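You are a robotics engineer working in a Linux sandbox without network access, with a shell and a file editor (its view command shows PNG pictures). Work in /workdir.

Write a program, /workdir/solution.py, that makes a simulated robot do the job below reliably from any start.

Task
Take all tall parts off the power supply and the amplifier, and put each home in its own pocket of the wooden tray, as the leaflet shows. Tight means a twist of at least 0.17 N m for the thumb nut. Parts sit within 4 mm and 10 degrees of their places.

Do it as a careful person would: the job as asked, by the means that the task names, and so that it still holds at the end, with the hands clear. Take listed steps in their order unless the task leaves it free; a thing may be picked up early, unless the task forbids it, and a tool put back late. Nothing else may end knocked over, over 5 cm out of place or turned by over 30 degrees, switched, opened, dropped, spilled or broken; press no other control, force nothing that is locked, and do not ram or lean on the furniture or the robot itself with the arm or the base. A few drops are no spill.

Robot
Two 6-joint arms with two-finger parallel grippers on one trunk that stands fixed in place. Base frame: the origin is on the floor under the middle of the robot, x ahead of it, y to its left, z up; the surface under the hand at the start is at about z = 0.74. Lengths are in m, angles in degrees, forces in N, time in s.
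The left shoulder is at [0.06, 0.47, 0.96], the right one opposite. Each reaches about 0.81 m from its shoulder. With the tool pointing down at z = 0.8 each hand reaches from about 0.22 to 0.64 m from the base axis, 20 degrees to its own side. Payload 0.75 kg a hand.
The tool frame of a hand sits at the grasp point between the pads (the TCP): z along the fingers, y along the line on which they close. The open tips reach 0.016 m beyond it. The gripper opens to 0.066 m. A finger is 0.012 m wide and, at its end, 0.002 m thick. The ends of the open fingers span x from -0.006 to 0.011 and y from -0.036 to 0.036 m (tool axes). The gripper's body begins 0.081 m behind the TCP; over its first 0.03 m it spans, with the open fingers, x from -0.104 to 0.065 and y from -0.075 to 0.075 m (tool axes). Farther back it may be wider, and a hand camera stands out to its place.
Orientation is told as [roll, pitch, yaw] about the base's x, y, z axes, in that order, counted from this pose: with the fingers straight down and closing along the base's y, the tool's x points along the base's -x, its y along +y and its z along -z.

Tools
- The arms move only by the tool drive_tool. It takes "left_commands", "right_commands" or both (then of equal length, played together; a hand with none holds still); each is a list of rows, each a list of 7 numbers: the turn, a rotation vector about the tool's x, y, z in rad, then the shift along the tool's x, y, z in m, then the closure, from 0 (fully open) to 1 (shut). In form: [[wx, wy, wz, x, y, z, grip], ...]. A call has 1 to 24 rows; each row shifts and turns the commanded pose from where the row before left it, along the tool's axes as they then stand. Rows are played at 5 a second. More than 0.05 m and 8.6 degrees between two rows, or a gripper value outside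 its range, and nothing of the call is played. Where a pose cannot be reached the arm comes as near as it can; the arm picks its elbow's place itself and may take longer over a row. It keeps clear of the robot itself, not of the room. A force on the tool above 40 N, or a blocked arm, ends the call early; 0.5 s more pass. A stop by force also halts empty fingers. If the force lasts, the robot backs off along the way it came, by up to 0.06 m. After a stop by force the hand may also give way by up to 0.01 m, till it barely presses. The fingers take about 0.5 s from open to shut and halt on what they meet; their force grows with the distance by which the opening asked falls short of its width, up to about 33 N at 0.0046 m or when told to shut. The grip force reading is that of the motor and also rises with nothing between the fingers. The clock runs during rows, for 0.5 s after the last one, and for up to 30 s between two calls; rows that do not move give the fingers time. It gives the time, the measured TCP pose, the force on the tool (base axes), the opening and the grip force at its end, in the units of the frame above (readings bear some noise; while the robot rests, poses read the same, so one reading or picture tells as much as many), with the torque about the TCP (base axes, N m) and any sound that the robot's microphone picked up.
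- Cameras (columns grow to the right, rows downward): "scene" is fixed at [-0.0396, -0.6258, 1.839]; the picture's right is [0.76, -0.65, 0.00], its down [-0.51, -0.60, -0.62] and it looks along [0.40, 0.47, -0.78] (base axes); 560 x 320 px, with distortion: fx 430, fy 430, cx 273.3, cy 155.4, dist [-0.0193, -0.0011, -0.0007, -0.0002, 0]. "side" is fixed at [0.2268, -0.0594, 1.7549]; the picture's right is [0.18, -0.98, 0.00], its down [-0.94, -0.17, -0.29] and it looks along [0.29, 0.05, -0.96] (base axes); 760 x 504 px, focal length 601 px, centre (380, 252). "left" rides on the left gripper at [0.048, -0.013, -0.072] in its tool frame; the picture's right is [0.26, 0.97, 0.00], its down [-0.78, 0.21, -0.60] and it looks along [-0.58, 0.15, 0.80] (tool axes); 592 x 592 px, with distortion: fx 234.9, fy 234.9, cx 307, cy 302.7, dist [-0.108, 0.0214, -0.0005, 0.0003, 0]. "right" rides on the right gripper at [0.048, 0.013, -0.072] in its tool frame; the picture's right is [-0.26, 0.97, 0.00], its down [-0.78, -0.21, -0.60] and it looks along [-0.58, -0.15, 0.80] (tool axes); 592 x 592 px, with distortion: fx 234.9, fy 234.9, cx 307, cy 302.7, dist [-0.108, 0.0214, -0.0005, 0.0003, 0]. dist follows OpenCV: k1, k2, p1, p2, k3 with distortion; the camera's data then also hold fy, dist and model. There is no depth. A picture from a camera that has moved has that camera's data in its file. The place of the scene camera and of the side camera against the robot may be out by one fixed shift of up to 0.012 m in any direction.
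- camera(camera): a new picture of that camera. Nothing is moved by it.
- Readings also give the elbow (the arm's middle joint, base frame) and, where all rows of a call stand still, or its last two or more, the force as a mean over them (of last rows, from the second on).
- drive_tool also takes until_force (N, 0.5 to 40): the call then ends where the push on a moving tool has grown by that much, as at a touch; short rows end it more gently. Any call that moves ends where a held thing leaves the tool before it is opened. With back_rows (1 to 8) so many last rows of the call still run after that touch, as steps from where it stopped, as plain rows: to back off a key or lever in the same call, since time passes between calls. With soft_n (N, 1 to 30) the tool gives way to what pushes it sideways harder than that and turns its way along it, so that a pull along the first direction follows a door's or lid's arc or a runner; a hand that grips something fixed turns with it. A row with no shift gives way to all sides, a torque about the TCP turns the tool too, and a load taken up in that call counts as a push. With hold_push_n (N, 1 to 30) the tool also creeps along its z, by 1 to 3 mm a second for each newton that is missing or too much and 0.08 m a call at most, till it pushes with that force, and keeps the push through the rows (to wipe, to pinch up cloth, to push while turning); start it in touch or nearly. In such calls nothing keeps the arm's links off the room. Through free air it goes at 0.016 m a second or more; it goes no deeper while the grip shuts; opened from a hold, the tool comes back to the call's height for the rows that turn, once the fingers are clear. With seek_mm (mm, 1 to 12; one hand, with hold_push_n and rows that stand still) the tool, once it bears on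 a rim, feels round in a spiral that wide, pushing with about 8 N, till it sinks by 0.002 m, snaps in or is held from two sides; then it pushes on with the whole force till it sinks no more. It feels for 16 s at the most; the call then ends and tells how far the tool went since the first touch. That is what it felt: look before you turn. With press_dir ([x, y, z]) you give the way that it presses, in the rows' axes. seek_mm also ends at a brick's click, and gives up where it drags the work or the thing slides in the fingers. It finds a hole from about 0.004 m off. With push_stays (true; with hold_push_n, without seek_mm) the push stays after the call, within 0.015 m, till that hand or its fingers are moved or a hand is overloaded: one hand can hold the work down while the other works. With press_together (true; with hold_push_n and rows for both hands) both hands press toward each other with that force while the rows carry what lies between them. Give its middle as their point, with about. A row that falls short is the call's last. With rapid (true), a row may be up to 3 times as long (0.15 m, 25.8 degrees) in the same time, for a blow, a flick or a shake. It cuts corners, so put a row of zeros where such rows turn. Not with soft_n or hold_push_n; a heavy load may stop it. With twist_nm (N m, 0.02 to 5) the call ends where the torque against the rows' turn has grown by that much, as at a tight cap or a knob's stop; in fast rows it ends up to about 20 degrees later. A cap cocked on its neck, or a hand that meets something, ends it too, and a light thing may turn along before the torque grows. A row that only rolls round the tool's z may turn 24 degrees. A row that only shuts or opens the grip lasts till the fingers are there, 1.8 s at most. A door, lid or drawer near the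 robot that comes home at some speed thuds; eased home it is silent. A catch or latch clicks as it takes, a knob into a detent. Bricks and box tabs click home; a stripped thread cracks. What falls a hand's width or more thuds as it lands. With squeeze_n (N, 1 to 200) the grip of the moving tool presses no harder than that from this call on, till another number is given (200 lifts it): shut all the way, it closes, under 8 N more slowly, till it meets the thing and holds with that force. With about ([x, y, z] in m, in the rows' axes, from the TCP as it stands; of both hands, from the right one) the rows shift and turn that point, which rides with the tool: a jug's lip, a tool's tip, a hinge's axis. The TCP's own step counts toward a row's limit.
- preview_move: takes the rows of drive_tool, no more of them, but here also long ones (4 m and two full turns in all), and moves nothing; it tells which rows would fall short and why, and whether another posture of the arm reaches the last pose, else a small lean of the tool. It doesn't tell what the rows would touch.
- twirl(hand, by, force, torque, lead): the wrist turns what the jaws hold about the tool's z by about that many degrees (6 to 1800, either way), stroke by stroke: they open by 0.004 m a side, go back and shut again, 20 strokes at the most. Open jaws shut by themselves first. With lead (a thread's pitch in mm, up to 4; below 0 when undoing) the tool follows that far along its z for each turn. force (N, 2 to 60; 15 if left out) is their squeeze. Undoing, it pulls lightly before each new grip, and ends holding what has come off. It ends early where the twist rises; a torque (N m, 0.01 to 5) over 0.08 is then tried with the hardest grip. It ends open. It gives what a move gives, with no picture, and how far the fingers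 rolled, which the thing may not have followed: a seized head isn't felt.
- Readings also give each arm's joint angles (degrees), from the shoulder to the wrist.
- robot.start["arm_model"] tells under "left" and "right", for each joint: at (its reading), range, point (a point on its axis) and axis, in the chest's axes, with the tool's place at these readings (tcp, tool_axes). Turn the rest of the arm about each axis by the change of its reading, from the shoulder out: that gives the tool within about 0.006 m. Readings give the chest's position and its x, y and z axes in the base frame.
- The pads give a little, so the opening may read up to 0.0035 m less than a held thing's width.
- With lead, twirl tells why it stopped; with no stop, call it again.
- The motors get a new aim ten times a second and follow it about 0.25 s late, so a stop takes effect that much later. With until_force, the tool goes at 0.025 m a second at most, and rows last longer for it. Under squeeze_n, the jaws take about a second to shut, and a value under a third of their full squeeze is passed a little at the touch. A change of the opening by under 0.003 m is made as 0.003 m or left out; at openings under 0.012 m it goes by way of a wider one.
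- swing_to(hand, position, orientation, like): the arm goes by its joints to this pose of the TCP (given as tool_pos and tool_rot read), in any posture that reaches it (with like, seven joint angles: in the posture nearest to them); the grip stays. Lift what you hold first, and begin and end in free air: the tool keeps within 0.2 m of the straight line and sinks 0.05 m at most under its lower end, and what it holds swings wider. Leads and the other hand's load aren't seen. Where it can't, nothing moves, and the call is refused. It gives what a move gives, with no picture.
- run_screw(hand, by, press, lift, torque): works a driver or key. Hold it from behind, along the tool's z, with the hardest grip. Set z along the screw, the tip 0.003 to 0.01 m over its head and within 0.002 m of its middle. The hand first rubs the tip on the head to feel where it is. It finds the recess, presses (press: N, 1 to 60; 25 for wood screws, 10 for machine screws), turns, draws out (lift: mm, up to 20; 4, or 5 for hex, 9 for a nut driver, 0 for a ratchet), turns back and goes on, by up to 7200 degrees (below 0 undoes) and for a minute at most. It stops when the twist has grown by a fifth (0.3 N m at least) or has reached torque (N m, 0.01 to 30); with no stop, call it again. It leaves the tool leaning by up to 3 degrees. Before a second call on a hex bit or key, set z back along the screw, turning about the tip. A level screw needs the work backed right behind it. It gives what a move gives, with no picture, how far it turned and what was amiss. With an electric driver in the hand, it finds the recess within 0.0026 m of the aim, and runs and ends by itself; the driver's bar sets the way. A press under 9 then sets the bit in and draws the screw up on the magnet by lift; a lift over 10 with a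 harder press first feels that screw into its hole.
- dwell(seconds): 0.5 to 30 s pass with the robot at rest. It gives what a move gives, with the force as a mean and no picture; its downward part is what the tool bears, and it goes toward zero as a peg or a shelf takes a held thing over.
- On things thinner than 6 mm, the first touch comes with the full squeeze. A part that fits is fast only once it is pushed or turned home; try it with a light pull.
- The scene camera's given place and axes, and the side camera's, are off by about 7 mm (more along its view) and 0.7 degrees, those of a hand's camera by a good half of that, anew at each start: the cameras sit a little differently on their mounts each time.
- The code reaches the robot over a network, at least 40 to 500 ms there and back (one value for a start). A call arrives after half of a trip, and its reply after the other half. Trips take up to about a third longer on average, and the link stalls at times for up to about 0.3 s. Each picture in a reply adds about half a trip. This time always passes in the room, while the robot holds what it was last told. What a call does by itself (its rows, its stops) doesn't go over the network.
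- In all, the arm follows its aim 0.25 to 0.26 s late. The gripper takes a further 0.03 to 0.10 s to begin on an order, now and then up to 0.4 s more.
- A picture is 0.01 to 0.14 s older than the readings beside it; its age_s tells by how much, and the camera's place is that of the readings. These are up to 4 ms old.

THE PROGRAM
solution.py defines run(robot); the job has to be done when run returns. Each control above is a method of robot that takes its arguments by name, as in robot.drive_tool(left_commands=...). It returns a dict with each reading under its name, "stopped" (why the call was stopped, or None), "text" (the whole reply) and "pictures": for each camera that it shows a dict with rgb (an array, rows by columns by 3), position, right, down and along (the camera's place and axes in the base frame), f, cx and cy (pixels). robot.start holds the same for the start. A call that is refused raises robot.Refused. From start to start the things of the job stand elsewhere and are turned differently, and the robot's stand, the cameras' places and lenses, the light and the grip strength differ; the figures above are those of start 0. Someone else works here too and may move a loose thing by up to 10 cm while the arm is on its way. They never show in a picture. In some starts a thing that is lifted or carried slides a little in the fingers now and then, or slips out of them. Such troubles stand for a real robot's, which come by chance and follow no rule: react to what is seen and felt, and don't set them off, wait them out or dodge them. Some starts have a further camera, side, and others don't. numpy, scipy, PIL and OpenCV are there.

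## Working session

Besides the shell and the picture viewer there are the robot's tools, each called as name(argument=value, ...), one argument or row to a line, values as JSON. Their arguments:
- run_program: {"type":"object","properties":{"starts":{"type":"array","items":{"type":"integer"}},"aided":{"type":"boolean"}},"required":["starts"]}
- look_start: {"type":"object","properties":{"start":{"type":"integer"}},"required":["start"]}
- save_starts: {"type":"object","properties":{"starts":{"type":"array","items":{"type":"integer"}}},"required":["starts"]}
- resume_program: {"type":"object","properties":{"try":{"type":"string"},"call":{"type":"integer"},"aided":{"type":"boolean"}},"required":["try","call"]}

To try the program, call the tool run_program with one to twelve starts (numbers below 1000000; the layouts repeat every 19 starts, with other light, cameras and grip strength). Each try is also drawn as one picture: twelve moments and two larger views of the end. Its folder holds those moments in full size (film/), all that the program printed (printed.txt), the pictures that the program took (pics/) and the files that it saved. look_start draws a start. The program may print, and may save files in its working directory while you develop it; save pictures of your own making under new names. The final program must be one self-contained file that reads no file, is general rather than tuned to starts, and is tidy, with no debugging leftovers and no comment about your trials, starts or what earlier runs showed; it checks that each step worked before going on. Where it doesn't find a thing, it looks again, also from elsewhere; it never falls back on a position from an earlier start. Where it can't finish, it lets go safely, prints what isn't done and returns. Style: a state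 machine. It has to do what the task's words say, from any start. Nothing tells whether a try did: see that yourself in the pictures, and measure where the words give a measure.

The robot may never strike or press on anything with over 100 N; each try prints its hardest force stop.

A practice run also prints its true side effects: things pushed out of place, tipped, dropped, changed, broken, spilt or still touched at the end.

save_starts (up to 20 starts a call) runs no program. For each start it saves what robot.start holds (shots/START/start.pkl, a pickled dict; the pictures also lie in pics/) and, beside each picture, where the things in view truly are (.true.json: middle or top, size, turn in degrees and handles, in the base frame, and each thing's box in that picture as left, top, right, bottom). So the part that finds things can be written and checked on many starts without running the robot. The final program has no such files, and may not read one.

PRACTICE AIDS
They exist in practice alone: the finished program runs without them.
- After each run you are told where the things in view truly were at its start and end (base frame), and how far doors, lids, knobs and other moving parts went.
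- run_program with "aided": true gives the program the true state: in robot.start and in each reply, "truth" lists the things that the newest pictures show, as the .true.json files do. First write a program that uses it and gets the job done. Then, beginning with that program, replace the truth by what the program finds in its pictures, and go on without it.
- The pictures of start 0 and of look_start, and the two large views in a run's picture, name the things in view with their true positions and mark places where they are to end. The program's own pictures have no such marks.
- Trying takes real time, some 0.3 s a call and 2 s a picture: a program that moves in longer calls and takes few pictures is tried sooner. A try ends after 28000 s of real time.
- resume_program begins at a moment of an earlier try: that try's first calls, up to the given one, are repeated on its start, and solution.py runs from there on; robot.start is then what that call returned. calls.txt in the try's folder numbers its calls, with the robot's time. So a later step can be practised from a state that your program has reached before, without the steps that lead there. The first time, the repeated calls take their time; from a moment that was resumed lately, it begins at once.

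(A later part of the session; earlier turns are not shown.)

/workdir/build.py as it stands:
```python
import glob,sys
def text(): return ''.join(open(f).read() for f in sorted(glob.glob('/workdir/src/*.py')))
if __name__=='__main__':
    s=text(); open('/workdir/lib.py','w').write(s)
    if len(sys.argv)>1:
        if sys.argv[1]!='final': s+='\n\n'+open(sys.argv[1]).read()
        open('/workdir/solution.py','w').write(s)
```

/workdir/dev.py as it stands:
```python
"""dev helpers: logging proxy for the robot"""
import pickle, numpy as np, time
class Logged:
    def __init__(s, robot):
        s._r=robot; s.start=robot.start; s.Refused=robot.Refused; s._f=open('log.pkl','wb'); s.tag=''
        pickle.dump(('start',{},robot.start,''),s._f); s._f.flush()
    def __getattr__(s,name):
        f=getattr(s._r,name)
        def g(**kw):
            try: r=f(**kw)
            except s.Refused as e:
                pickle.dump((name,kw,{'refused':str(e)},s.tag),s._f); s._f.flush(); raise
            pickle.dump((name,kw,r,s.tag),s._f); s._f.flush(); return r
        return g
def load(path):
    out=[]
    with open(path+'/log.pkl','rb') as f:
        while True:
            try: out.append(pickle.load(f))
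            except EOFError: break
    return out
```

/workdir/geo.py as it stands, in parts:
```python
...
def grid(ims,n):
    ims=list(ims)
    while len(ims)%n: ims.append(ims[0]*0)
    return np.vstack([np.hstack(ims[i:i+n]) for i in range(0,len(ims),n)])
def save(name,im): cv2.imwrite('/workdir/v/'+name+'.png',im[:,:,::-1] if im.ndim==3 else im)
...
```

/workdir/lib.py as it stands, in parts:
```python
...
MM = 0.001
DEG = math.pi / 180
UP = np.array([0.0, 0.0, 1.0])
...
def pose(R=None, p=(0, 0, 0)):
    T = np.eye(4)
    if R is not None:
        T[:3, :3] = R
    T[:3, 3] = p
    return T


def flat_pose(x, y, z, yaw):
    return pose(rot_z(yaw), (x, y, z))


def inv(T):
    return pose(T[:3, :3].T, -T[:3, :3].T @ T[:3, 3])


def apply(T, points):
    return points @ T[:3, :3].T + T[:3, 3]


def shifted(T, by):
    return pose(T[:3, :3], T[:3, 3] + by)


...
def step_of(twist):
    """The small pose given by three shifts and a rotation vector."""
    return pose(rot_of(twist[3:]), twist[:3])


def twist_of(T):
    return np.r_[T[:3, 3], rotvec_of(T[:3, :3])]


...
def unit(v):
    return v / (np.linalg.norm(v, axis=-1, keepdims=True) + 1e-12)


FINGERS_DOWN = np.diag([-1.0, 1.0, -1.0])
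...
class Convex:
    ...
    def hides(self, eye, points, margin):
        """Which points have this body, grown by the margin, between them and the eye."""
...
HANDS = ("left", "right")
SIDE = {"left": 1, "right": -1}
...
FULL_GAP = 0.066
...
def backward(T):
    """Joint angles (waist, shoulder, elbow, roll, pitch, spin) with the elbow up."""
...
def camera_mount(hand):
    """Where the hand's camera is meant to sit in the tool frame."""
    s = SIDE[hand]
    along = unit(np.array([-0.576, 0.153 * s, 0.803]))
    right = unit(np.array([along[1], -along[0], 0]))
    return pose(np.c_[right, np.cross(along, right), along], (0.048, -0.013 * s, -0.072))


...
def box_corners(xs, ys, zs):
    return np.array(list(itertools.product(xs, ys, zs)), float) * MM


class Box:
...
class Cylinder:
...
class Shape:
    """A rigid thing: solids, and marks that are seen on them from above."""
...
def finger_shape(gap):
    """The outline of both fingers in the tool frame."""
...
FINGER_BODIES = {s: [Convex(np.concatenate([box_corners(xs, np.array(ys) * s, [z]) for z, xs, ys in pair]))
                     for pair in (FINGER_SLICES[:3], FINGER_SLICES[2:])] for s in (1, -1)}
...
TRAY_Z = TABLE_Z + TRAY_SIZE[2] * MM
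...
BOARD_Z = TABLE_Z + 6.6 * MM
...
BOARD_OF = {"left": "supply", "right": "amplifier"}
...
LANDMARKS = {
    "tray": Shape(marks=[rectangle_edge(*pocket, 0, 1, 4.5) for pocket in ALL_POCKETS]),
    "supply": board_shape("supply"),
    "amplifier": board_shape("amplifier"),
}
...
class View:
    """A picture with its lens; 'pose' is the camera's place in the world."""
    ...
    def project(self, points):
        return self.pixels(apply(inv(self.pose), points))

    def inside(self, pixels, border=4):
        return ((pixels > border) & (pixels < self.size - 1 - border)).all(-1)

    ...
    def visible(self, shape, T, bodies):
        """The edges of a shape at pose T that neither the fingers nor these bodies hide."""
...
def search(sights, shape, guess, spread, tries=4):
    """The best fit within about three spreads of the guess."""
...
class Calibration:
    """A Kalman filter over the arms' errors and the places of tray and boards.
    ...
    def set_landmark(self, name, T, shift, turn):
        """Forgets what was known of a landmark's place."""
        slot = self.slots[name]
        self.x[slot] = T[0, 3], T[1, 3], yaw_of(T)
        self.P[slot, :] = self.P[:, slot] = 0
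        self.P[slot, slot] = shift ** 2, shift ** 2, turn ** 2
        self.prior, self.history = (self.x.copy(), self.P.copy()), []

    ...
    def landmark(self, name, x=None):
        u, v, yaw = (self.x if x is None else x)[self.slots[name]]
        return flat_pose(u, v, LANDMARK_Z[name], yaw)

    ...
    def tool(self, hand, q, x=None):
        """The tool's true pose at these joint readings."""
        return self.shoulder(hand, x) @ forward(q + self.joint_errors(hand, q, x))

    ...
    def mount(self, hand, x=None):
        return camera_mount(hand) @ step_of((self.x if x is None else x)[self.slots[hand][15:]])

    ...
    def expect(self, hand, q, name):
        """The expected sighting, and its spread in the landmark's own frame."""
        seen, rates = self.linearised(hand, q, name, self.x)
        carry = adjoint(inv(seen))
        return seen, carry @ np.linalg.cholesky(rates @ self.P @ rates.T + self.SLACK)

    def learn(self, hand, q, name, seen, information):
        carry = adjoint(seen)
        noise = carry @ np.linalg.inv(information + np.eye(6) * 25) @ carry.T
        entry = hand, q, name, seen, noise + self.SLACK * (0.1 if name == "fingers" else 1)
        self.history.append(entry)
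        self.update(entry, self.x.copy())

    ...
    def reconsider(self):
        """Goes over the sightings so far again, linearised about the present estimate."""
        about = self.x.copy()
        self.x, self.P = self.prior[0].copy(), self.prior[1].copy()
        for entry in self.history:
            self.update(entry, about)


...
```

```bash
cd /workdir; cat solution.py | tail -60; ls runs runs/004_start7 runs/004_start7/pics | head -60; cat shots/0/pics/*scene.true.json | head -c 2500
```

```text
import numpy as np, sys
sys.path.insert(0,'/workdir')
from dev import Logged
from geo import *
def rpy(R): return Rot.from_matrix(R@R0).as_euler('xyz',degrees=True)
def run(robot):
    robot=Logged(robot)
    for h,s in (('left',1),('right',-1)):
        robot.tag='finger'
        robot.swing_to(hand=h,position=[0.60,0.03*s,0.90],orientation=[0,-75,-25*s])
        for g in (0,0.25,0.5,0.75,0.9,1.0,0):
            robot.drive_tool(**{h+'_commands':[[0,0,0,0,0,0,g]]})
            robot.camera(camera=h)
        robot.swing_to(hand=h,position=[0.3,0.4*s,0.98],orientation=[0,0,0])
    h='left'; s=1
    R=Rot.from_euler('ZY',[-40*s,-20],degrees=True).as_matrix()@R0; p=np.array([0.47,0.06*s,0.83])
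    robot.swing_to(hand=h,position=p.tolist(),orientation=rpy(R).tolist())
    q=ik(h,p,R)
    for j,st,n in ((0,0.06,10),(1,0.1,12),(2,0.1,12),(4,0.12,10)):
        for k,d in enumerate([st]*n+[-st-(1.8 if j==1 else 0)]+[-st]*(n+3)):
            q[j]+=np.radians(d); p2,R2=fk(h,q)
            robot.tag='j%d %.3f'%(j,d)
            r=robot.drive_tool(left_commands=[[*Rot.from_matrix(R.T@R2).as_rotvec().tolist(),*(R.T@(p2-p)).tolist(),0]])
            p,R=p2,R2
            m=ik(h,np.array(r['left_tool_pos']),rot(r['left_tool_rot']))
            print(j,'%.2f cmd %.2f meas %.2f'%(d,np.degrees(q[j]),np.degrees(m[j])),np.round(np.degrees(m-q),2),r['left_tool_pos'],r['t'])
    for i in range(6):
        r=robot.dwell(seconds=2); print(r['left_tool_pos'],r['left_joint angles'])
runs:
002_start0
003_start0
004_start17
004_start7
005_start7

runs/004_start7:
calls.txt
film
film.png
log.pkl
pics
printed.txt
solution.py

runs/004_start7/pics:
000_left.json
000_left.png
000_right.json
000_right.png
000_scene.json
000_scene.png
000_side.json
000_side.png
003_scene.json
003_scene.png
006_left.json
006_left.png
010_left.json
010_left.png
013_left.json
013_left.png
017_left.json
017_left.png
020_left.json
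020_left.png
024_left.json
024_left.png
027_left.json
027_left.png
031_left.json
031_left.png
034_left.json
034_left.png
038_left.json
038_left.png
041_left.json
041_left.png
045_left.json
045_left.png
048_left.json
048_left.png
052_left.json
052_left.png
055_left.json
055_left.png
059_left.json
059_left.png
062_left.json
{"time_s": 0.0, "things": [{"name": "pocket tray", "centre": [0.513, -0.007, 0.746], "size": [0.44, 0.16, 0.012], "yaw": -88.0, "tilt": 0, "foot_top_z": [0.74, 0.752], "box": [212, 134, 343, 228]}, {"name": "main transformer", "centre": [0.51, 0.383, 0.764], "size": [0.041, 0.034, 0.034], "yaw": -90.0, "tilt": 0, "foot_top_z": [0.747, 0.781], "box": [198, 93, 210, 106]}, {"name": "little choke", "centre": [0.578, 0.3, 0.76], "size": [0.03, 0.024, 0.027], "yaw": -90.0, "tilt": 0, "foot_top_z": [0.747, 0.773], "box": [228, 98, 236, 108]}, {"name": "little choke", "centre": [0.442, 0.3, 0.76], "size": [0.03, 0.024, 0.027], "yaw": -90.0, "tilt": 0, "foot_top_z": [0.747, 0.773], "box": [196, 115, 205, 127]}, {"name": "wide ring coil", "centre": [0.51, 0.3, 0.755], "size": [0.046, 0.043, 0.018], "yaw": -90.0, "tilt": 0, "foot_top_z": [0.747, 0.764], "box": [211, 108, 224, 119]}, {"name": "narrow ring coil", "centre": [0.442, -0.291, 0.753], "size": [0.034, 0.032, 0.014], "yaw": -90.0, "tilt": 0, "foot_top_z": [0.747, 0.76], "box": [314, 236, 326, 247]}, {"name": "narrow ring coil", "centre": [0.442, -0.399, 0.753], "size": [0.034, 0.032, 0.014], "yaw": -90.0, "tilt": 0, "foot_top_z": [0.747, 0.76], "box": [343, 263, 354, 275]}, {"name": "long cooling block", "centre": [0.566, -0.291, 0.764], "size": [0.018, 0.056, 0.034], "yaw": -90.0, "tilt": 0, "foot_top_z": [0.747, 0.781], "box": [342, 204, 361, 225]}, {"name": "long cooling block", "centre": [0.566, -0.399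, 0.764], "size": [0.018, 0.056, 0.034], "yaw": -90.0, "tilt": 0, "foot_top_z": [0.747, 0.781], "box": [370, 230, 390, 251]}, {"name": "short cooling block", "centre": [0.465, -0.345, 0.759], "size": [0.016, 0.02, 0.024], "yaw": -90.0, "tilt": 0, "foot_top_z": [0.747, 0.771], "box": [335, 242, 345, 255]}, {"name": "fat capacitor", "centre": [0.58, -0.345, 0.765], "size": [0.022, 0.022, 0.036], "yaw": -90.0, "tilt": 0, "foot_top_z": [0.747, 0.783], "box": [364, 217, 374, 231]}, {"name": "fat capacitor", "centre": [0.526, -0.345, 0.765], "size": [0.022, 0.022, 0.036], "yaw": -90.0, "tilt": 0, "foot_top_z": [0.747, 0.783], "box": [351, 228, 361, 241]}, {"name": "slim capacitor", "centre": [0.499, -0.291, 0.759], "size": [0.013, 0.013, 0.025], "yaw": -90.0, "tilt": 0, "foot_top_z": [0.747, 0.772], "box": [333, 224, 338, 232]}, {"name": "slim capacitor", "centre": [0.499, -0.399, 0.759], "size": [0.013, 0.013, 0.025], "yaw": -90.0, "tilt": 0, "foot_top_z": [0.747, 0.772], "box": [360, 251, 366, 259]}, {"name": "
```

View /workdir/start0/pics/000_side.png

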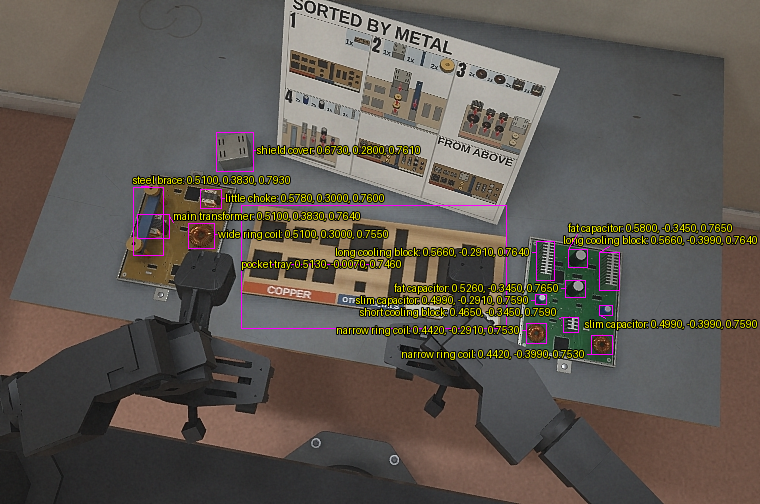

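```bash
cd /workdir; ls -t v | head -60; python3 - <<'E'
from dev import load
import numpy as np
L=load('runs/004_start7')
for i,(c,kw,r,tag) in enumerate(L[:70]):
    if c=='camera': 
        h=kw['camera']
        if h in('left','right'): print(i,c,h,tag,r.get(h+'_tool_pos'),r.get(h+'_tool_rot'))
print(L[6][2].keys()); print({k:v for k,v in L[6][2]['pictures']['left'].items() if k!='rgb'})
print(L[0][2]['arm_model']['left'])
E
```

```text
a.png
b.png
grid4.png
grid3.png
grid2.png
grid1.png
grid0.png
side0.png
6 camera left view None None
9 camera left view None None
12 camera left view None None
15 camera left view None None
18 camera left view None None
21 camera left view None None
24 camera left view None None
27 camera left view None None
30 camera left view None None
33 camera left view None None
36 camera left view None None
39 camera left view None None
42 camera left view None None
45 camera left view None None
48 camera left view None None
51 camera left view None None
54 camera left view None None
57 camera left view None None
60 camera left view None None
63 camera left view None None
66 camera left view None None
69 camera left view None None
dict_keys(['stopped', 'text', 'taken', 'truth', 'pictures'])
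{'position': array([0.4872, 0.2344, 0.8784]), 'right': array([-0.6689,  0.7375, -0.0926]), 'down': array([0.2998, 0.3815, 0.8744]), 'along': array([ 0.6802,  0.5572, -0.4763]), 'f': 234.9, 'cx': 307.0, 'cy': 302.7, 'fy': 234.9, 'dist': array([-0.108 ,  0.0214, -0.0005,  0.0003,  0.    ]), 'model': 'radial', 'age_s': 0.025}
{'at': [51.46, 14.7, 0.01, 77.4, -0.02, 88.62, 51.41], 'range': [[-175.0, 175.0], [-104.0, 70.0], [0.0, 0.0], [2.0, 178.0], [-175.0, 175.0], [-105.0, 126.0], [-175.0, 175.0]], 'point': [[0.06, 0.47, -0.048], [0.06, 0.47, 0.0], [0.06, 0.47, 0.0], [0.1433, 0.3654, 0.2751], [0.2679, 0.2091, 0.2677], [0.3301, 0.1309, 0.2641], [0.3293, 0.132, 0.1593]], 'axis': [[0.0, 0.0, -1.0], [0.7821, 0.6231, 0.0], [0.0, 0.0, 0.0], [0.7821, 0.6231, 0.0], [-0.6227, 0.7816, 0.0366], [0.7821, 0.6231, 0.0003], [0.0076, -0.0099, 0.9999]], 'slides': [False, False, False, False, False, False, False], 'tcp': [0.3287, 0.1329, 0.0643], 'tool_axes': [[-1.0, 0.0, 0.0068], [0.0001, 1.0, 0.0099], [-0.0068, 0.0099, -0.9999]]}
```

```bash
cd /workdir; python3 build.py; cat > t.py <<'E'
from lib import *
import pickle
def tool_read(r,h):
    return pose(Rotation.from_euler('xyz',r[h+'_tool_rot'],degrees=True).as_matrix()@FINGERS_DOWN,r[h+'_tool_pos'])
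for s in range(0,19,2):
    st=pickle.load(open(f'shots/{s}/start.pkl','rb'))
    for h in HANDS:
        v=View(st['pictures'][h]); M=inv(tool_read(st,h))@v.pose
        t=twist_of(inv(camera_mount(h))@M)
        print(s,h,np.round(M[:3,3]*1000,1),np.round(t[3:]/DEG,2),v.focal,v.centre,v.dist[:2], st['chest position'] if h=='left' else '', list(st['pictures']) if h=='left' else '')
E
python3 t.py
```

```text
0 left [ 49.5 -13.4 -72.1] [-0.08  0.03 -0.  ] [234.9 234.9] [307.  302.7] [-0.108   0.0214] [-0.0001, -0.0, 0.9601] ['scene', 'right', 'left', 'side']
0 right [ 47.8  11.6 -71.8] [-0.07  0.07 -0.05] [234.9 234.9] [307.  302.7] [-0.108   0.0214]  
2 left [ 48.8 -12.  -72.4] [ 0.03  0.02 -0.01] [234.9 234.9] [307.  302.7] [-0.108   0.0214] [0.0001, 0.0, 0.9599] ['scene', 'right', 'left', 'side']
2 right [ 49.   11.9 -71.7] [ 0.    0.03 -0.04] [234.9 234.9] [307.  302.7] [-0.108   0.0214]  
4 left [ 47.4 -12.4 -72.1] [-0.09 -0.05  0.01] [234.9 234.9] [307.  302.7] [-0.108   0.0214] [-0.0001, 0.0001, 0.9601] ['scene', 'right', 'left', 'side']
4 right [ 48.8  13.6 -71.9] [-0.15  0.01 -0.02] [234.9 234.9] [307.  302.7] [-0.108   0.0214]  
6 left [ 47.6 -13.2 -72.3] [-0.18 -0.05  0.05] [234.9 234.9] [307.  302.7] [-0.108   0.0214] [0.0, 0.0, 0.96] ['scene', 'right', 'left', 'side']
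6 right [ 48.   13.9 -72. ] [-0.1   0.06  0.05] [234.9 234.9] [307.  302.7] [-0.108   0.0214]  
8 left [ 47.5 -13.2 -72.2] [ 0.05 -0.06 -0.04] [234.9 234.9] [307.  302.7] [-0.108   0.0214] [-0.0001, 0.0001, 0.9601] ['scene', 'right', 'left', 'side']
8 right [ 47.8  13.9 -72.1] [-0.01 -0.05 -0.15] [234.9 234.9] [307.  302.7] [-0.108   0.0214]  
10 left [ 47.3 -12.5 -72.1] [ 0.01 -0.04  0.05] [234.9 234.9] [307.  302.7] [-0.108   0.0214] [-0.0, -0.0002, 0.9601] ['scene', 'right', 'left', 'side']
10 right [ 48.8  13.8 -71.9] [-0.01 -0.03 -0.05] [234.9 234.9] [307.  302.7] [-0.108   0.0214]  
12 left [ 47.3 -13.  -72.4] [-0.02  0.08  0.04] [234.9 234.9] [307.  302.7] [-0.108   0.0214] [-0.0002, -0.0002, 0.96] ['scene', 'right', 'left', 'side']
12 right [ 47.9  14.1 -72. ] [-0.    0.08  0.  ] [234.9 234.9] [307.  302.7] [-0.108   0.0214]  
14 left [ 48.9 -14.  -72.2] [-0.04 -0.07 -0.  ] [234.9 234.9] [307.  302.7] [-0.108   0.0214] [-0.0003, -0.0, 0.9599] ['scene', 'right', 'left', 'side']
14 right [ 47.   12.4 -71.8] [-0.05  0.02 -0.06] [234.9 234.9] [307.  302.7] [-0.108   0.0214]  
16 left [ 48.5 -13.5 -71.8] [-0.08 -0.07  0.05] [234.9 234.9] [307.  302.7] [-0.108   0.0214] [0.0, 0.0, 0.96] ['scene', 'right', 'left', 'side']
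16 right [ 47.6  13.8 -71.9] [-0.07 -0.03 -0.04] [234.9 234.9] [307.  302.7] [-0.108   0.0214]  
18 left [ 49.  -12.3 -72.3] [-0.03  0.05  0.11] [234.9 234.9] [307.  302.7] [-0.108   0.0214] [-0.0001, -0.0001, 0.9601] ['scene', 'right', 'left', 'side']
18 right [ 48.4  11.6 -70.8] [ 0.04  0.06 -0.04] [234.9 234.9] [307.  302.7] [-0.108   0.0214]  
```

```bash
cd /workdir; cat > t_cal.py <<'E'
from lib import *
import lib,sys,time,pickle
from dev import load
import geo
def tool_read(r,h):
    return pose(Rotation.from_euler('xyz',r[h+'_tool_rot'],degrees=True).as_matrix()@FINGERS_DOWN,r[h+'_tool_pos'])
run=sys.argv[1]; L=load(run); st=L[0][2]
sh={h:np.array([0.06,0.47*SIDE[h],0.96]) for h in HANDS}
given={h:pose(camera_mount(h)[:3,:3],(inv(tool_read(st,h))@View(st['pictures'][h]).pose)[:3,3]) for h in HANDS}
tr={}
for c,kw,r,tag in L:
    t=r.get('truth')
    if t:
        for th in (t['things'] if isinstance(t,dict) else t): tr.setdefault(th['name'],th)
print({k:(v['centre'],v['yaw']) for k,v in tr.items() if k in('pocket tray','power supply','amplifier') or 'board' in k}, list(tr))
for i,(c,kw,r,tag) in enumerate(L):
    if c=='camera' and kw['camera'] in HANDS and tag=='view':
        h=kw['camera']; v=View(r['pictures'][h]); T=v.pose@inv(given[h])
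        print(i,h,np.round(T[:3,3],3),np.round(v.pose[:3,2],2))
E
python3 t_cal.py runs/004_start7 | head -50
```

```text
{'pocket tray': ([0.505, -0.012, 0.746], -90.0)} ['pocket tray', 'main transformer', 'little choke', 'wide ring coil', 'narrow ring coil', 'long cooling block', 'short cooling block', 'fat capacitor', 'slim capacitor', 'shield cover', 'steel brace']
6 left [0.545 0.281 0.833] [ 0.68  0.56 -0.48]
9 left [0.424 0.088 0.858] [ 0.67 -0.46 -0.58]
12 left [0.449 0.331 0.847] [ 0.88 -0.3  -0.38]
15 left [0.475 0.139 0.873] [ 0.82 -0.42 -0.38]
18 left [0.525 0.268 0.87 ] [ 0.7  -0.37 -0.61]
21 left [0.527 0.152 0.834] [ 0.35 -0.76 -0.54]
24 left [0.542 0.186 0.83 ] [ 0.84  0.25 -0.48]
27 left [0.439 0.041 0.855] [ 0.57 -0.56 -0.6 ]
30 left [0.454 0.098 0.85 ] [ 0.52  0.04 -0.85]
33 left [0.449 0.114 0.854] [ 0.67  0.25 -0.7 ]
36 left [0.38  0.009 0.861] [ 0.84  0.05 -0.54]
39 left [0.41  0.107 0.818] [ 0.28 -0.85 -0.44]
42 left [0.439 0.3   0.831] [ 0.54 -0.11 -0.83]
45 left [0.439 0.123 0.838] [ 0.86 -0.25 -0.44]
48 left [0.42  0.412 0.867] [ 0.48  0.54 -0.69]
51 left [0.457 0.009 0.872] [ 0.75 -0.53 -0.39]
54 left [0.432 0.239 0.838] [ 0.22 -0.61 -0.76]
57 left [0.46  0.094 0.843] [ 0.74 -0.07 -0.67]
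60 left [0.548 0.145 0.86 ] [ 0.86  0.23 -0.46]
63 left [0.451 0.129 0.84 ] [ 0.36 -0.82 -0.45]
66 left [0.396 0.29  0.835] [ 0.77  0.43 -0.47]
69 left [0.431 0.094 0.855] [ 0.37 -0.4  -0.84]
72 left [ 0.442 -0.008  0.842] [ 0.7  -0.33 -0.63]
75 left [0.386 0.113 0.841] [ 0.8  -0.23 -0.56]
78 left [0.515 0.195 0.863] [ 0.89 -0.29 -0.35]
81 left [0.387 0.021 0.869] [-0.01 -0.66 -0.75]
84 left [0.435 0.349 0.836] [ 0.55  0.27 -0.79]
87 left [0.384 0.092 0.861] [ 0.55  0.01 -0.83]
90 left [0.562 0.199 0.86 ] [ 0.87  0.19 -0.46]
93 left [0.455 0.085 0.863] [ 0.31 -0.84 -0.45]
96 left [0.561 0.346 0.851] [ 0.69 -0.36 -0.63]
99 left [0.485 0.085 0.833] [ 0.59 -0.15 -0.79]
102 left [0.463 0.298 0.861] [ 0.57 -0.45 -0.69]
105 left [0.501 0.112 0.865] [ 0.67 -0.01 -0.74]
108 left [0.414 0.399 0.848] [ 0.65 -0.36 -0.67]
111 left [0.517 0.152 0.862] [ 0.91 -0.01 -0.41]
238 right [ 0.521 -0.389  0.837] [ 0.82  0.33 -0.46]
241 right [ 0.399 -0.145  0.863] [ 0.56 -0.07 -0.83]
244 right [ 0.552 -0.325  0.869] [ 0.58 -0.55 -0.6 ]
247 right [0.379 0.045 0.876] [ 0.77  0.5  -0.39]
250 right [ 0.468 -0.103  0.863] [ 0.18  0.79 -0.59]
253 right [0.403 0.006 0.846] [ 0.71 -0.07 -0.7 ]
256 right [ 0.56  -0.399  0.821] [ 0.82 -0.11 -0.57]
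259 right [ 0.396 -0.145  0.841] [ 0.77 -0.17 -0.61]
262 right [ 0.514 -0.095  0.843] [ 0.32  0.58 -0.75]
265 right [ 0.392 -0.132  0.849] [ 0.38  0.41 -0.83]
268 right [ 0.519 -0.293  0.825] [ 0.64  0.58 -0.5 ]
271 right [ 0.479 -0.155  0.845] [ 0.79  0.37 -0.49]
274 right [ 0.423 -0.413  0.845] [ 0.5  -0.29 -0.82]
```

```bash
cd /workdir; cat > t_cal.py <<'E'
from lib import *
import lib,sys,time,pickle
from dev import load
import geo
def tool_read(r,h):
    return pose(Rotation.from_euler('xyz',r[h+'_tool_rot'],degrees=True).as_matrix()@FINGERS_DOWN,r[h+'_tool_pos'])
run=sys.argv[1]; L=load(run); st=L[0][2]
sh={h:np.array([0.06,0.47*SIDE[h],0.96]) for h in HANDS}
given={h:pose(camera_mount(h)[:3,:3],(inv(tool_read(st,h))@View(st['pictures'][h]).pose)[:3,3]) for h in HANDS}
tr={}
for c,kw,r,tag in L:
    t=r.get('truth')
    if t:
        for th in (t['things'] if isinstance(t,dict) else t): tr.setdefault(th['name'],th)
cal=Calibration(sh)
t=tr['pocket tray']; w=tr['wide ring coil']['centre']; a=tr['short cooling block']['centre']
true={'tray':flat_pose(*t['centre'][:2],TRAY_Z,t['yaw']*DEG),'supply':flat_pose(w[0],w[1]+.045,BOARD_Z,-90*DEG),'amplifier':flat_pose(a[0]+.045,a[1],BOARD_Z,-90*DEG)}
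for n in true: cal.set_landmark(n,true[n]@step_of(np.array([.02,-.02,0,0,0,2*DEG])),0.025,3*DEG)
def draw(v,shape,T,col,im,bodies=()):
    e=v.visible(shape,T,bodies)
    for p in v.project(apply(T,e.at)): cv2.circle(im,(int(p[0]*16),int(p[1]*16)),12,col,-1,cv2.LINE_AA,4)
ims=[];n={h:0 for h in HANDS}
for i,(c,kw,r,tag) in enumerate(L):
    if c=='camera' and kw['camera'] in HANDS and tag=='view':
        h=kw['camera']; v=View(r['pictures'][h]); T=v.pose@inv(given[h]); q=backward(shifted(T,-sh[h]))
        n[h]+=1
        if n[h]>14: continue
        im=v.rgb.copy()
        if n[h]==1:
            t0=time.time()
            seen,spread=cal.expect(h,q,'fingers'); v.pose=np.eye(4)
            fs=finger_shape(FULL_GAP); f=search([(v,[])],fs,seen,spread)
            print(h,'fingers',round(f.support,2),f.count,np.round(twist_of(inv(seen)@f.pose)*[1e3,1e3,1e3,57,57,57],1),round(time.time()-t0,2))
            cal.learn(h,q,'fingers',f.pose,f.information); draw(v,fs,f.pose,(255,255,0),im)
        for name in ('tray',BOARD_OF[h]):
            t0=time.time()
            seen,spread=cal.expect(h,q,name); v.pose=np.eye(4)
            M=inv(cal.mount(h)); v.fingers=[(b,M@pose(None,(0,s*FULL_GAP/2,0)),3*MM) for s in (1,-1) for b in FINGER_BODIES[s]]
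            if len(v.visible(LANDMARKS[name],seen,[]))<100: continue
            f=search([(v,[])],LANDMARKS[name],seen,spread)
            z=np.linalg.solve(spread,twist_of(inv(seen)@f.pose))
            print(i,h,name,round(f.support,2),f.count,np.round(twist_of(inv(seen)@f.pose)*[1e3,1e3,1e3,57,57,57],1),'z %.1f'%np.linalg.norm(z),round(time.time()-t0,2))
            draw(v,LANDMARKS[name],f.pose,(0,255,0) if f.support>.35 else (255,0,0),im)
            if f.support>.35: cal.learn(h,q,name,f.pose,f.information); cal.reconsider()
        ims.append(im)
for nme in true: print(nme,np.round(twist_of(inv(true[nme])@cal.landmark(nme))*[1e3,1e3,1e3,57,57,57],1))
for h in HANDS: x=cal.x[cal.slots[h]]; print(h,np.round(x[:10]/DEG,2),np.round(x[10:13]*1e3,1),np.round(x[13:15]/DEG,2),np.round(x[15:18]*1e3,1),np.round(x[18:]/DEG,2))
geo.save('a',geo.grid(ims[:6],3))
E
python3 t_cal.py runs/004_start7
```

```text
left fingers 0.9 104 [ 3.6 -1.4 -1.7  0.4  0.1 -0.7] 0.16
6 left supply 0.67 150 [-11.6  26.7   3.4   2.4   0.6  -1.9] z 1.2 0.18
9 left tray 0.89 380 [-16.7  11.   -3.6  -0.6   0.5  -0.1] z 1.5 0.24
12 left tray 0.85 94 [-3.2  6.4  0.6  0.2  0.2  0.3] z 2.4 0.03
12 left supply 0.65 197 [-2.1 -2.6 -2.1 -0.5 -0.1 -0. ] z 2.5 0.03
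15 left tray 0.89 331 [-0.1  0.4 -0.3 -0.   0.  -0. ] z 1.3 0.02
18 left tray 0.9 128 [-0.2  0.4  0.3  0.  -0.   0. ] z 0.8 0.02
18 left supply 0.74 136 [-0.6 -0.3  0.2 -0.   0.1 -0. ] z 1.1 0.01
21 left tray 0.83 418 [-0.6  0.1  0.2  0.1 -0.2 -0.1] z 2.6 0.02
24 left tray 0.82 107 [ 0.7  0.5 -0.2  0.  -0.1  0. ] z 2.1 0.02
24 left supply 0.6 105 [-0.5 -0.1  0.5  0.   0.1  0. ] z 1.2 0.01
27 left tray 0.88 433 [-0.2 -0.5 -0.3 -0.   0.  -0. ] z 1.2 0.02
30 left tray 0.78 191 [ 0.6 -0.5 -0.1 -0.1 -0.1 -0. ] z 1.5 0.02
33 left tray 0.85 247 [ 0.5  0.2 -0.3  0.  -0.  -0. ] z 1.7 0.02
33 left supply 0.61 101 [-0.5 -0.1  0.6  0.   0.1  0. ] z 1.0 0.01
36 left tray 0.86 224 [ 0.5  0.1 -0.1 -0.  -0.  -0. ] z 0.9 0.02
39 left tray 0.82 377 [-0.6  0.3  0.2  0.  -0.   0.1] z 1.6 0.02
42 left supply 0.73 160 [ 0.2 -0.2 -0.1 -0.  -0.  -0. ] z 0.6 0.02
45 left tray 0.86 234 [ 0.2  0.1 -0.2  0.  -0.   0. ] z 0.8 0.02
right fingers 0.87 104 [-2.5  1.5  6.7 -0.5 -0.3  0.3] 0.13
238 right tray 0.78 34 [-11.7  45.4  19.8  -0.1   2.7  -4.4] z 1.5 0.13
238 right amplifier 0.56 197 [-16.4  16.5   0.3  -0.8  -0.1  -2.3] z 1.5 0.1
241 right tray 0.85 209 [ 2.5  2.  -0.3 -0.  -0.2 -0.2] z 1.0 0.04
241 right amplifier 0.72 101 [ 1.   0.8 -0.  -0.1 -0.   0.1] z 1.2 0.02
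244 right amplifier 0.66 194 [ 2.9 -1.2 -0.7 -0.2 -0.4 -0. ] z 3.0 0.03
247 right tray 0.87 390 [-2.1 -1.1  1.2 -0.   0.3  0. ] z 2.3 0.04
250 right tray 0.85 458 [-0.7  0.9  0.1  0.2 -0.1 -0.1] z 2.3 0.02
253 right tray 0.85 236 [ 0.5 -0.1  0.1  0.   0.  -0.1] z 1.1 0.02
253 right amplifier 0.48 147 [-0.1 -0.1 -0.2 -0.   0.  -0. ] z 0.3 0.01
256 right amplifier 0.65 153 [-0.4  0.   0.3  0.   0.1  0.1] z 1.1 0.02
259 right tray 0.85 169 [ 0.3 -0.   0.  -0.  -0.  -0. ] z 0.6 0.02
262 right tray 0.81 432 [-0.5  0.3 -0.2  0.  -0.  -0.1] z 1.4 0.02
265 right tray 0.86 425 [-0.5  0.3 -0.3 -0.  -0.   0. ] z 1.8 0.02
268 right amplifier 0.56 183 [-0.4  0.1  0.1 -0.   0.1 -0. ] z 0.9 0.02
271 right tray 0.86 237 [ 0.4  0.   0.1  0.  -0.   0. ] z 1.3 0.02
274 right amplifier 0.75 111 [ 0.5  0.5 -0.   0.  -0.1 -0. ] z 1.3 0.02
277 right tray 0.86 275 [ 0.3 -0.1  0.6  0.   0.   0.1] z 2.0 0.02
tray [ 0.2 -1.4  0.   0.   0.   0.3]
supply [ 0.3 -1.9  0.   0.   0.   0.2]
amplifier [ 1.  -0.8  0.   0.   0.   0.1]
left [ 0.91 -0.16 -0.53 -2.48  1.79  2.77  0.02  0.08 -0.09 -0.12] [ 0.2  1.  -2.4] [-0.46  0.15] [1.2 1.8 3.8] [-0.19 -0.45  0.77]
right [ 0.54  0.29  0.2  -1.37 -0.07 -4.31 -0.01 -0.01  0.25  0.  ] [-1.  -1.9  0.6] [-0.06 -0.12] [-1.7  2.8 -6.9] [ 0.35 -0.11 -0.54]
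```

```bash
cd /workdir; python3 t_cal.py runs/004_start17 | cut -c1-110 | awk 'NR<8 || (NR>18 && NR<26) || /^(tray|supply|amp|left \[|right \[)/'
```

```text
left fingers 0.89 104 [ 2.5 -4.4 -5.   0.4 -0.1  0.4] 0.15
6 left tray 0.85 496 [-21.9  13.    9.7  -0.7   2.   -0.7] z 1.3 0.26
9 left tray 0.86 327 [ 0.5 -0.  -0.1 -0.1 -0.1  0. ] z 0.7 0.04
12 left tray 0.84 205 [-0.8  0.4  0.   0.1  0.1 -0.1] z 1.1 0.02
15 left tray 0.85 416 [-0.  -0.2  0.4 -0.1  0.  -0. ] z 0.8 0.02
18 left tray 0.83 167 [-0.3  0.3  0.5  0.   0.1  0. ] z 0.7 0.02
18 left supply 0.73 187 [-30.2  20.3   0.9   0.1   0.   -0.7] z 2.1 0.28
right fingers 0.9 104 [-4.8  1.9  4.1  0.5  0.2 -0.1] 0.13
238 right tray 0.88 329 [-10.3   6.3 -14.6  -0.1   2.3  -1.2] z 2.4 0.15
238 right amplifier 0.62 208 [-23.8  20.3  -0.6   0.    0.1  -1.8] z 1.5 0.21
241 right tray 0.84 214 [-3.6 -1.9 -0.2 -0.3  0.6 -0.4] z 1.4 0.04
241 right amplifier 0.46 146 [ 1.8 -0.9  0.8 -0.1 -0.1 -0.1] z 1.9 0.02
244 right tray 0.86 151 [-1.2  0.3 -0.8  0.   0.1 -0. ] z 1.1 0.03
244 right amplifier 0.69 229 [ 0.4 -0.4 -0.  -0.  -0.  -0. ] z 0.8 0.01
tray [2.1 3.8 0.  0.  0.  0.3]
supply [-2.1 -4.4  0.   0.   0.   0.1]
amplifier [-1.9 -3.4  0.   0.   0.  -0. ]
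left [-0.59  0.06  0.26  2.03  1.34 -1.11  0.    0.   -0.06 -0.  ] [-0.8  1.  -0.5] [-0.07 -0.05] [2.9 0.1 6.1
right [-1.05 -0.28  0.4   3.42  1.22 -3.3   0.02 -0.01  0.1   0.02] [ 0.6 -1.4  0.5] [0.12 0.08] [-3.9 -1.2 -5
```

View /workdir/v/a.png

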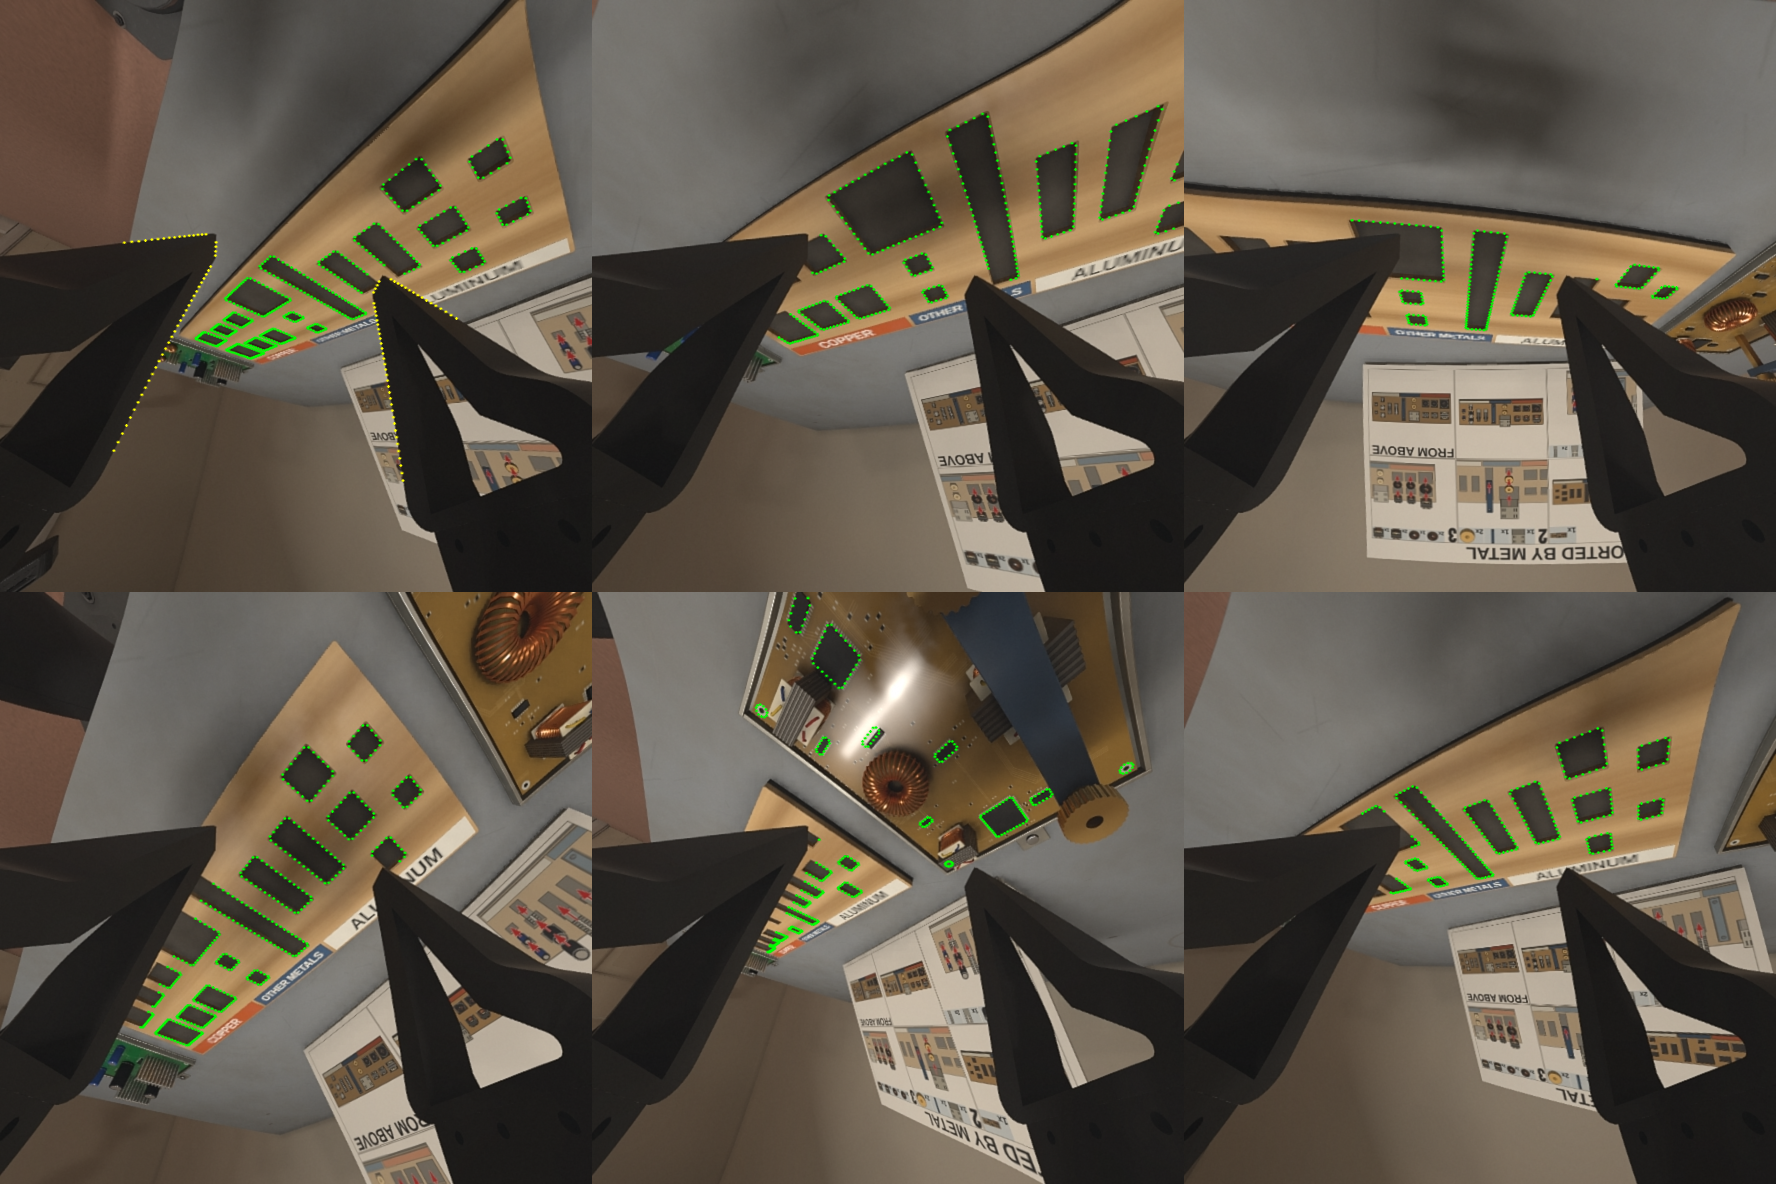

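```bash
cd /workdir
cat > mk_views.py <<'E'
from lib import *
import pickle
from dev import load
def tool_read(r,h):
    return pose(Rotation.from_euler('xyz',r[h+'_tool_rot'],degrees=True).as_matrix()@FINGERS_DOWN,r[h+'_tool_pos'])
out=[]
for run in ('runs/004_start7','runs/004_start17'):
    L=load(run); st=L[0][2]
    sh={h:np.array([0.06,0.47*SIDE[h],0.96]) for h in HANDS}
    given={h:pose(camera_mount(h)[:3,:3],(inv(tool_read(st,h))@View(st['pictures'][h]).pose)[:3,3]) for h in HANDS}
    tr={}
    for c,kw,r,tag in L:
        t=r.get('truth')
        if t:
            for th in (t['things'] if isinstance(t,dict) else t): tr.setdefault(th['name'],th)
    cal=Calibration(sh)
    t=tr['pocket tray']; w=tr['wide ring coil']['centre']; a=tr['short cooling block']['centre']
    true={'tray':flat_pose(*t['centre'][:2],TRAY_Z,t['yaw']*DEG),'supply':flat_pose(w[0],w[1]+.045,BOARD_Z,-90*DEG),'amplifier':flat_pose(a[0]+.045,a[1],BOARD_Z,-90*DEG)}
    for n in true: cal.set_landmark(n,true[n],0.002,.5*DEG)
    first=set(); vs=[]
    for i,(c,kw,r,tag) in enumerate(L):
        if c=='camera' and kw['camera'] in HANDS and tag=='view':
            h=kw['camera']; v=View(r['pictures'][h]); T=v.pose@inv(given[h]); q=backward(shifted(T,-sh[h])); v.pose=np.eye(4)
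            if h not in first:
                first.add(h); seen,spread=cal.expect(h,q,'fingers'); f=search([(v,[])],finger_shape(FULL_GAP),seen,spread); cal.learn(h,q,'fingers',f.pose,f.information)
            own=None
            for name in ('tray',BOARD_OF[h]):
                seen,spread=cal.expect(h,q,name)
                M=inv(cal.mount(h)); v.fingers=[(b,M@pose(None,(0,s*FULL_GAP/2,0)),3*MM) for s in (1,-1) for b in FINGER_BODIES[s]]
                if len(v.visible(LANDMARKS[name],seen,[]))<80: continue
                f=search([(v,[])],LANDMARKS[name],seen,spread)
                if f.support>.35:
                    cal.learn(h,q,name,f.pose,f.information)
                    if name!='tray': own=f.pose
            if len(cal.history)<12: cal.reconsider()
            vs.append((h,q,r['pictures'][h],own))
    cal.reconsider()
    for h,q,p,own in vs:
        C=cal.tool(h,q)@cal.mount(h)
        if own is not None: C=cal.landmark(BOARD_OF[h])@inv(own)
        out.append(dict(run=run,hand=h,pic=p,pose=C,own=own is not None,marks={n:cal.landmark(n) for n in true},tool=C@inv(cal.mount(h)),cover=tr['shield cover']))
    print(run,tr['shield cover'],tr['steel brace'])
pickle.dump(out,open('views.pkl','wb'))
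E
python3 mk_views.py
```

```text
runs/004_start7 {'name': 'shield cover', 'centre': [0.628, 0.381, 0.767], 'size': [0.054, 0.048, 0.043], 'yaw': -45.0, 'tilt': 10, 'foot_top_z': [0.74, 0.795]} {'name': 'steel brace', 'centre': [0.51, 0.383, 0.793], 'size': [0.018, 0.12, 0.008], 'yaw': -90.0, 'tilt': 0, 'foot_top_z': [0.789, 0.797]}
runs/004_start17 {'name': 'shield cover', 'centre': [0.476, 0.522, 0.761], 'size': [0.054, 0.048, 0.043], 'yaw': -64.0, 'tilt': 0, 'foot_top_z': [0.74, 0.783]} {'name': 'steel brace', 'centre': [0.51, 0.383, 0.793], 'size': [0.018, 0.12, 0.008], 'yaw': -90.0, 'tilt': 0, 'foot_top_z': [0.789, 0.797]}
```

```bash
cd /workdir; cat > show.py <<'E'
from lib import *
import pickle, geo
def virt(v,T,centre,ext=0.04,n=360):
    """upright pinhole look at centre (in frame T); returns image and projector (world pts)"""
    c=apply(T,np.array(centre,float)); e=v.pose[:3,3]; z=unit(c-e); x=unit(np.cross(z,UP)) if abs(z[2])<.995 else T[:3,0]; x=unit(x-z*(x@z)); y=np.cross(z,x)
    d=np.linalg.norm(c-e); f=n/2/(ext/d); R=np.c_[x,y,z]
    a,b=np.meshgrid(np.arange(n)-n/2,np.arange(n)-n/2); P=np.stack([a/f,b/f,np.ones_like(a)],-1)@R.T*d+e
    px=v.project(P).astype(np.float32); im=cv2.remap(v.rgb,px[...,0],px[...,1],cv2.INTER_CUBIC)
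    def pr(X): k=(X-e)@R; return k[...,:2]/k[...,2:]*f+n/2
    return im,pr
def dots(im,px,col,r=1.0):
    for p in px:
        if np.abs(p).max()<3000: cv2.circle(im,(int(p[0]*16),int(p[1]*16)),int(r*16),col,-1,cv2.LINE_AA,4)
def bright(im,g=0.7): return (255*(im/255.)**g).astype(np.uint8)
_V=None
def views():
    global _V
    if _V is None: _V=pickle.load(open('/workdir/views.pkl','rb'))
    return _V
def seen_from(board,local,centre,k=6,need_own=True):
    """views in which a place on a board is well seen: [(view,T)]"""
    out=[]
    for d in views():
        if board in('supply','amplifier') and (BOARD_OF[d['hand']]!=board or (need_own and not d['own'])): continue
        v=View(d['pic']); v.pose=d['pose']; T=(d['marks'][board] if isinstance(board,str) else board(d))@local
        v.fingers=[(b,d['tool']@pose(None,(0,s*FULL_GAP/2,0)),2*MM) for s in (1,-1) for b in FINGER_BODIES[s]]
        pts=apply(T,box_corners((-12,12),(-12,12),(-12,12))+centre)
        if not v.inside(v.project(pts)).all() or (apply(inv(v.pose),pts)[:,2]<.02).any(): continue
        if any(b.hides(apply(inv(p),v.pose[:3,3]),apply(inv(p),pts),m).any() for b,p,m in v.fingers): continue
        out.append((np.linalg.norm(apply(T,np.array(centre))-v.pose[:3,3]),v,T))
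    out.sort(key=lambda x:x[0]); return [(v,T) for _,v,T in out[:k]]
def panel(board,local,shape,centre,ext,k=5,n=340):
    ims=[]
    for v,T in seen_from(board,local,centre,k):
        im,pr=virt(v,T,centre,ext,n); im=bright(im)
        if shape is not None: dots(im,pr(apply(T,v.visible(shape,T,[]).at)),(0,255,0))
        ims.append(im)
    while len(ims)<k: ims.append(np.zeros((n,n,3),np.uint8))
    return np.hstack(ims)
def at(x,y,z=0): return pose(None,np.array([x,y,z])*MM)
E
cat > t.py <<'E'
from show import *
nut=Shape([Cylinder(7.5,0,10),Cylinder(13,10,18)])
rows=[panel('supply',at(-38,51,50.4),nut,(0,0,-0.005),.04),panel('supply',at(-38,-51,50.4),nut,(0,0,-0.005),.04),
 panel('supply',at(-38,0),Shape([Box(18,120,42.4,50.4)]),(0,0,0.035),.075),
 panel('supply',at(45,68),Shape([Box(30,24,0,27)]),(0,0,0.013),.03)]
geo.save('a',np.vstack(rows))
E
python3 t.py
```

```text
(no output)
```

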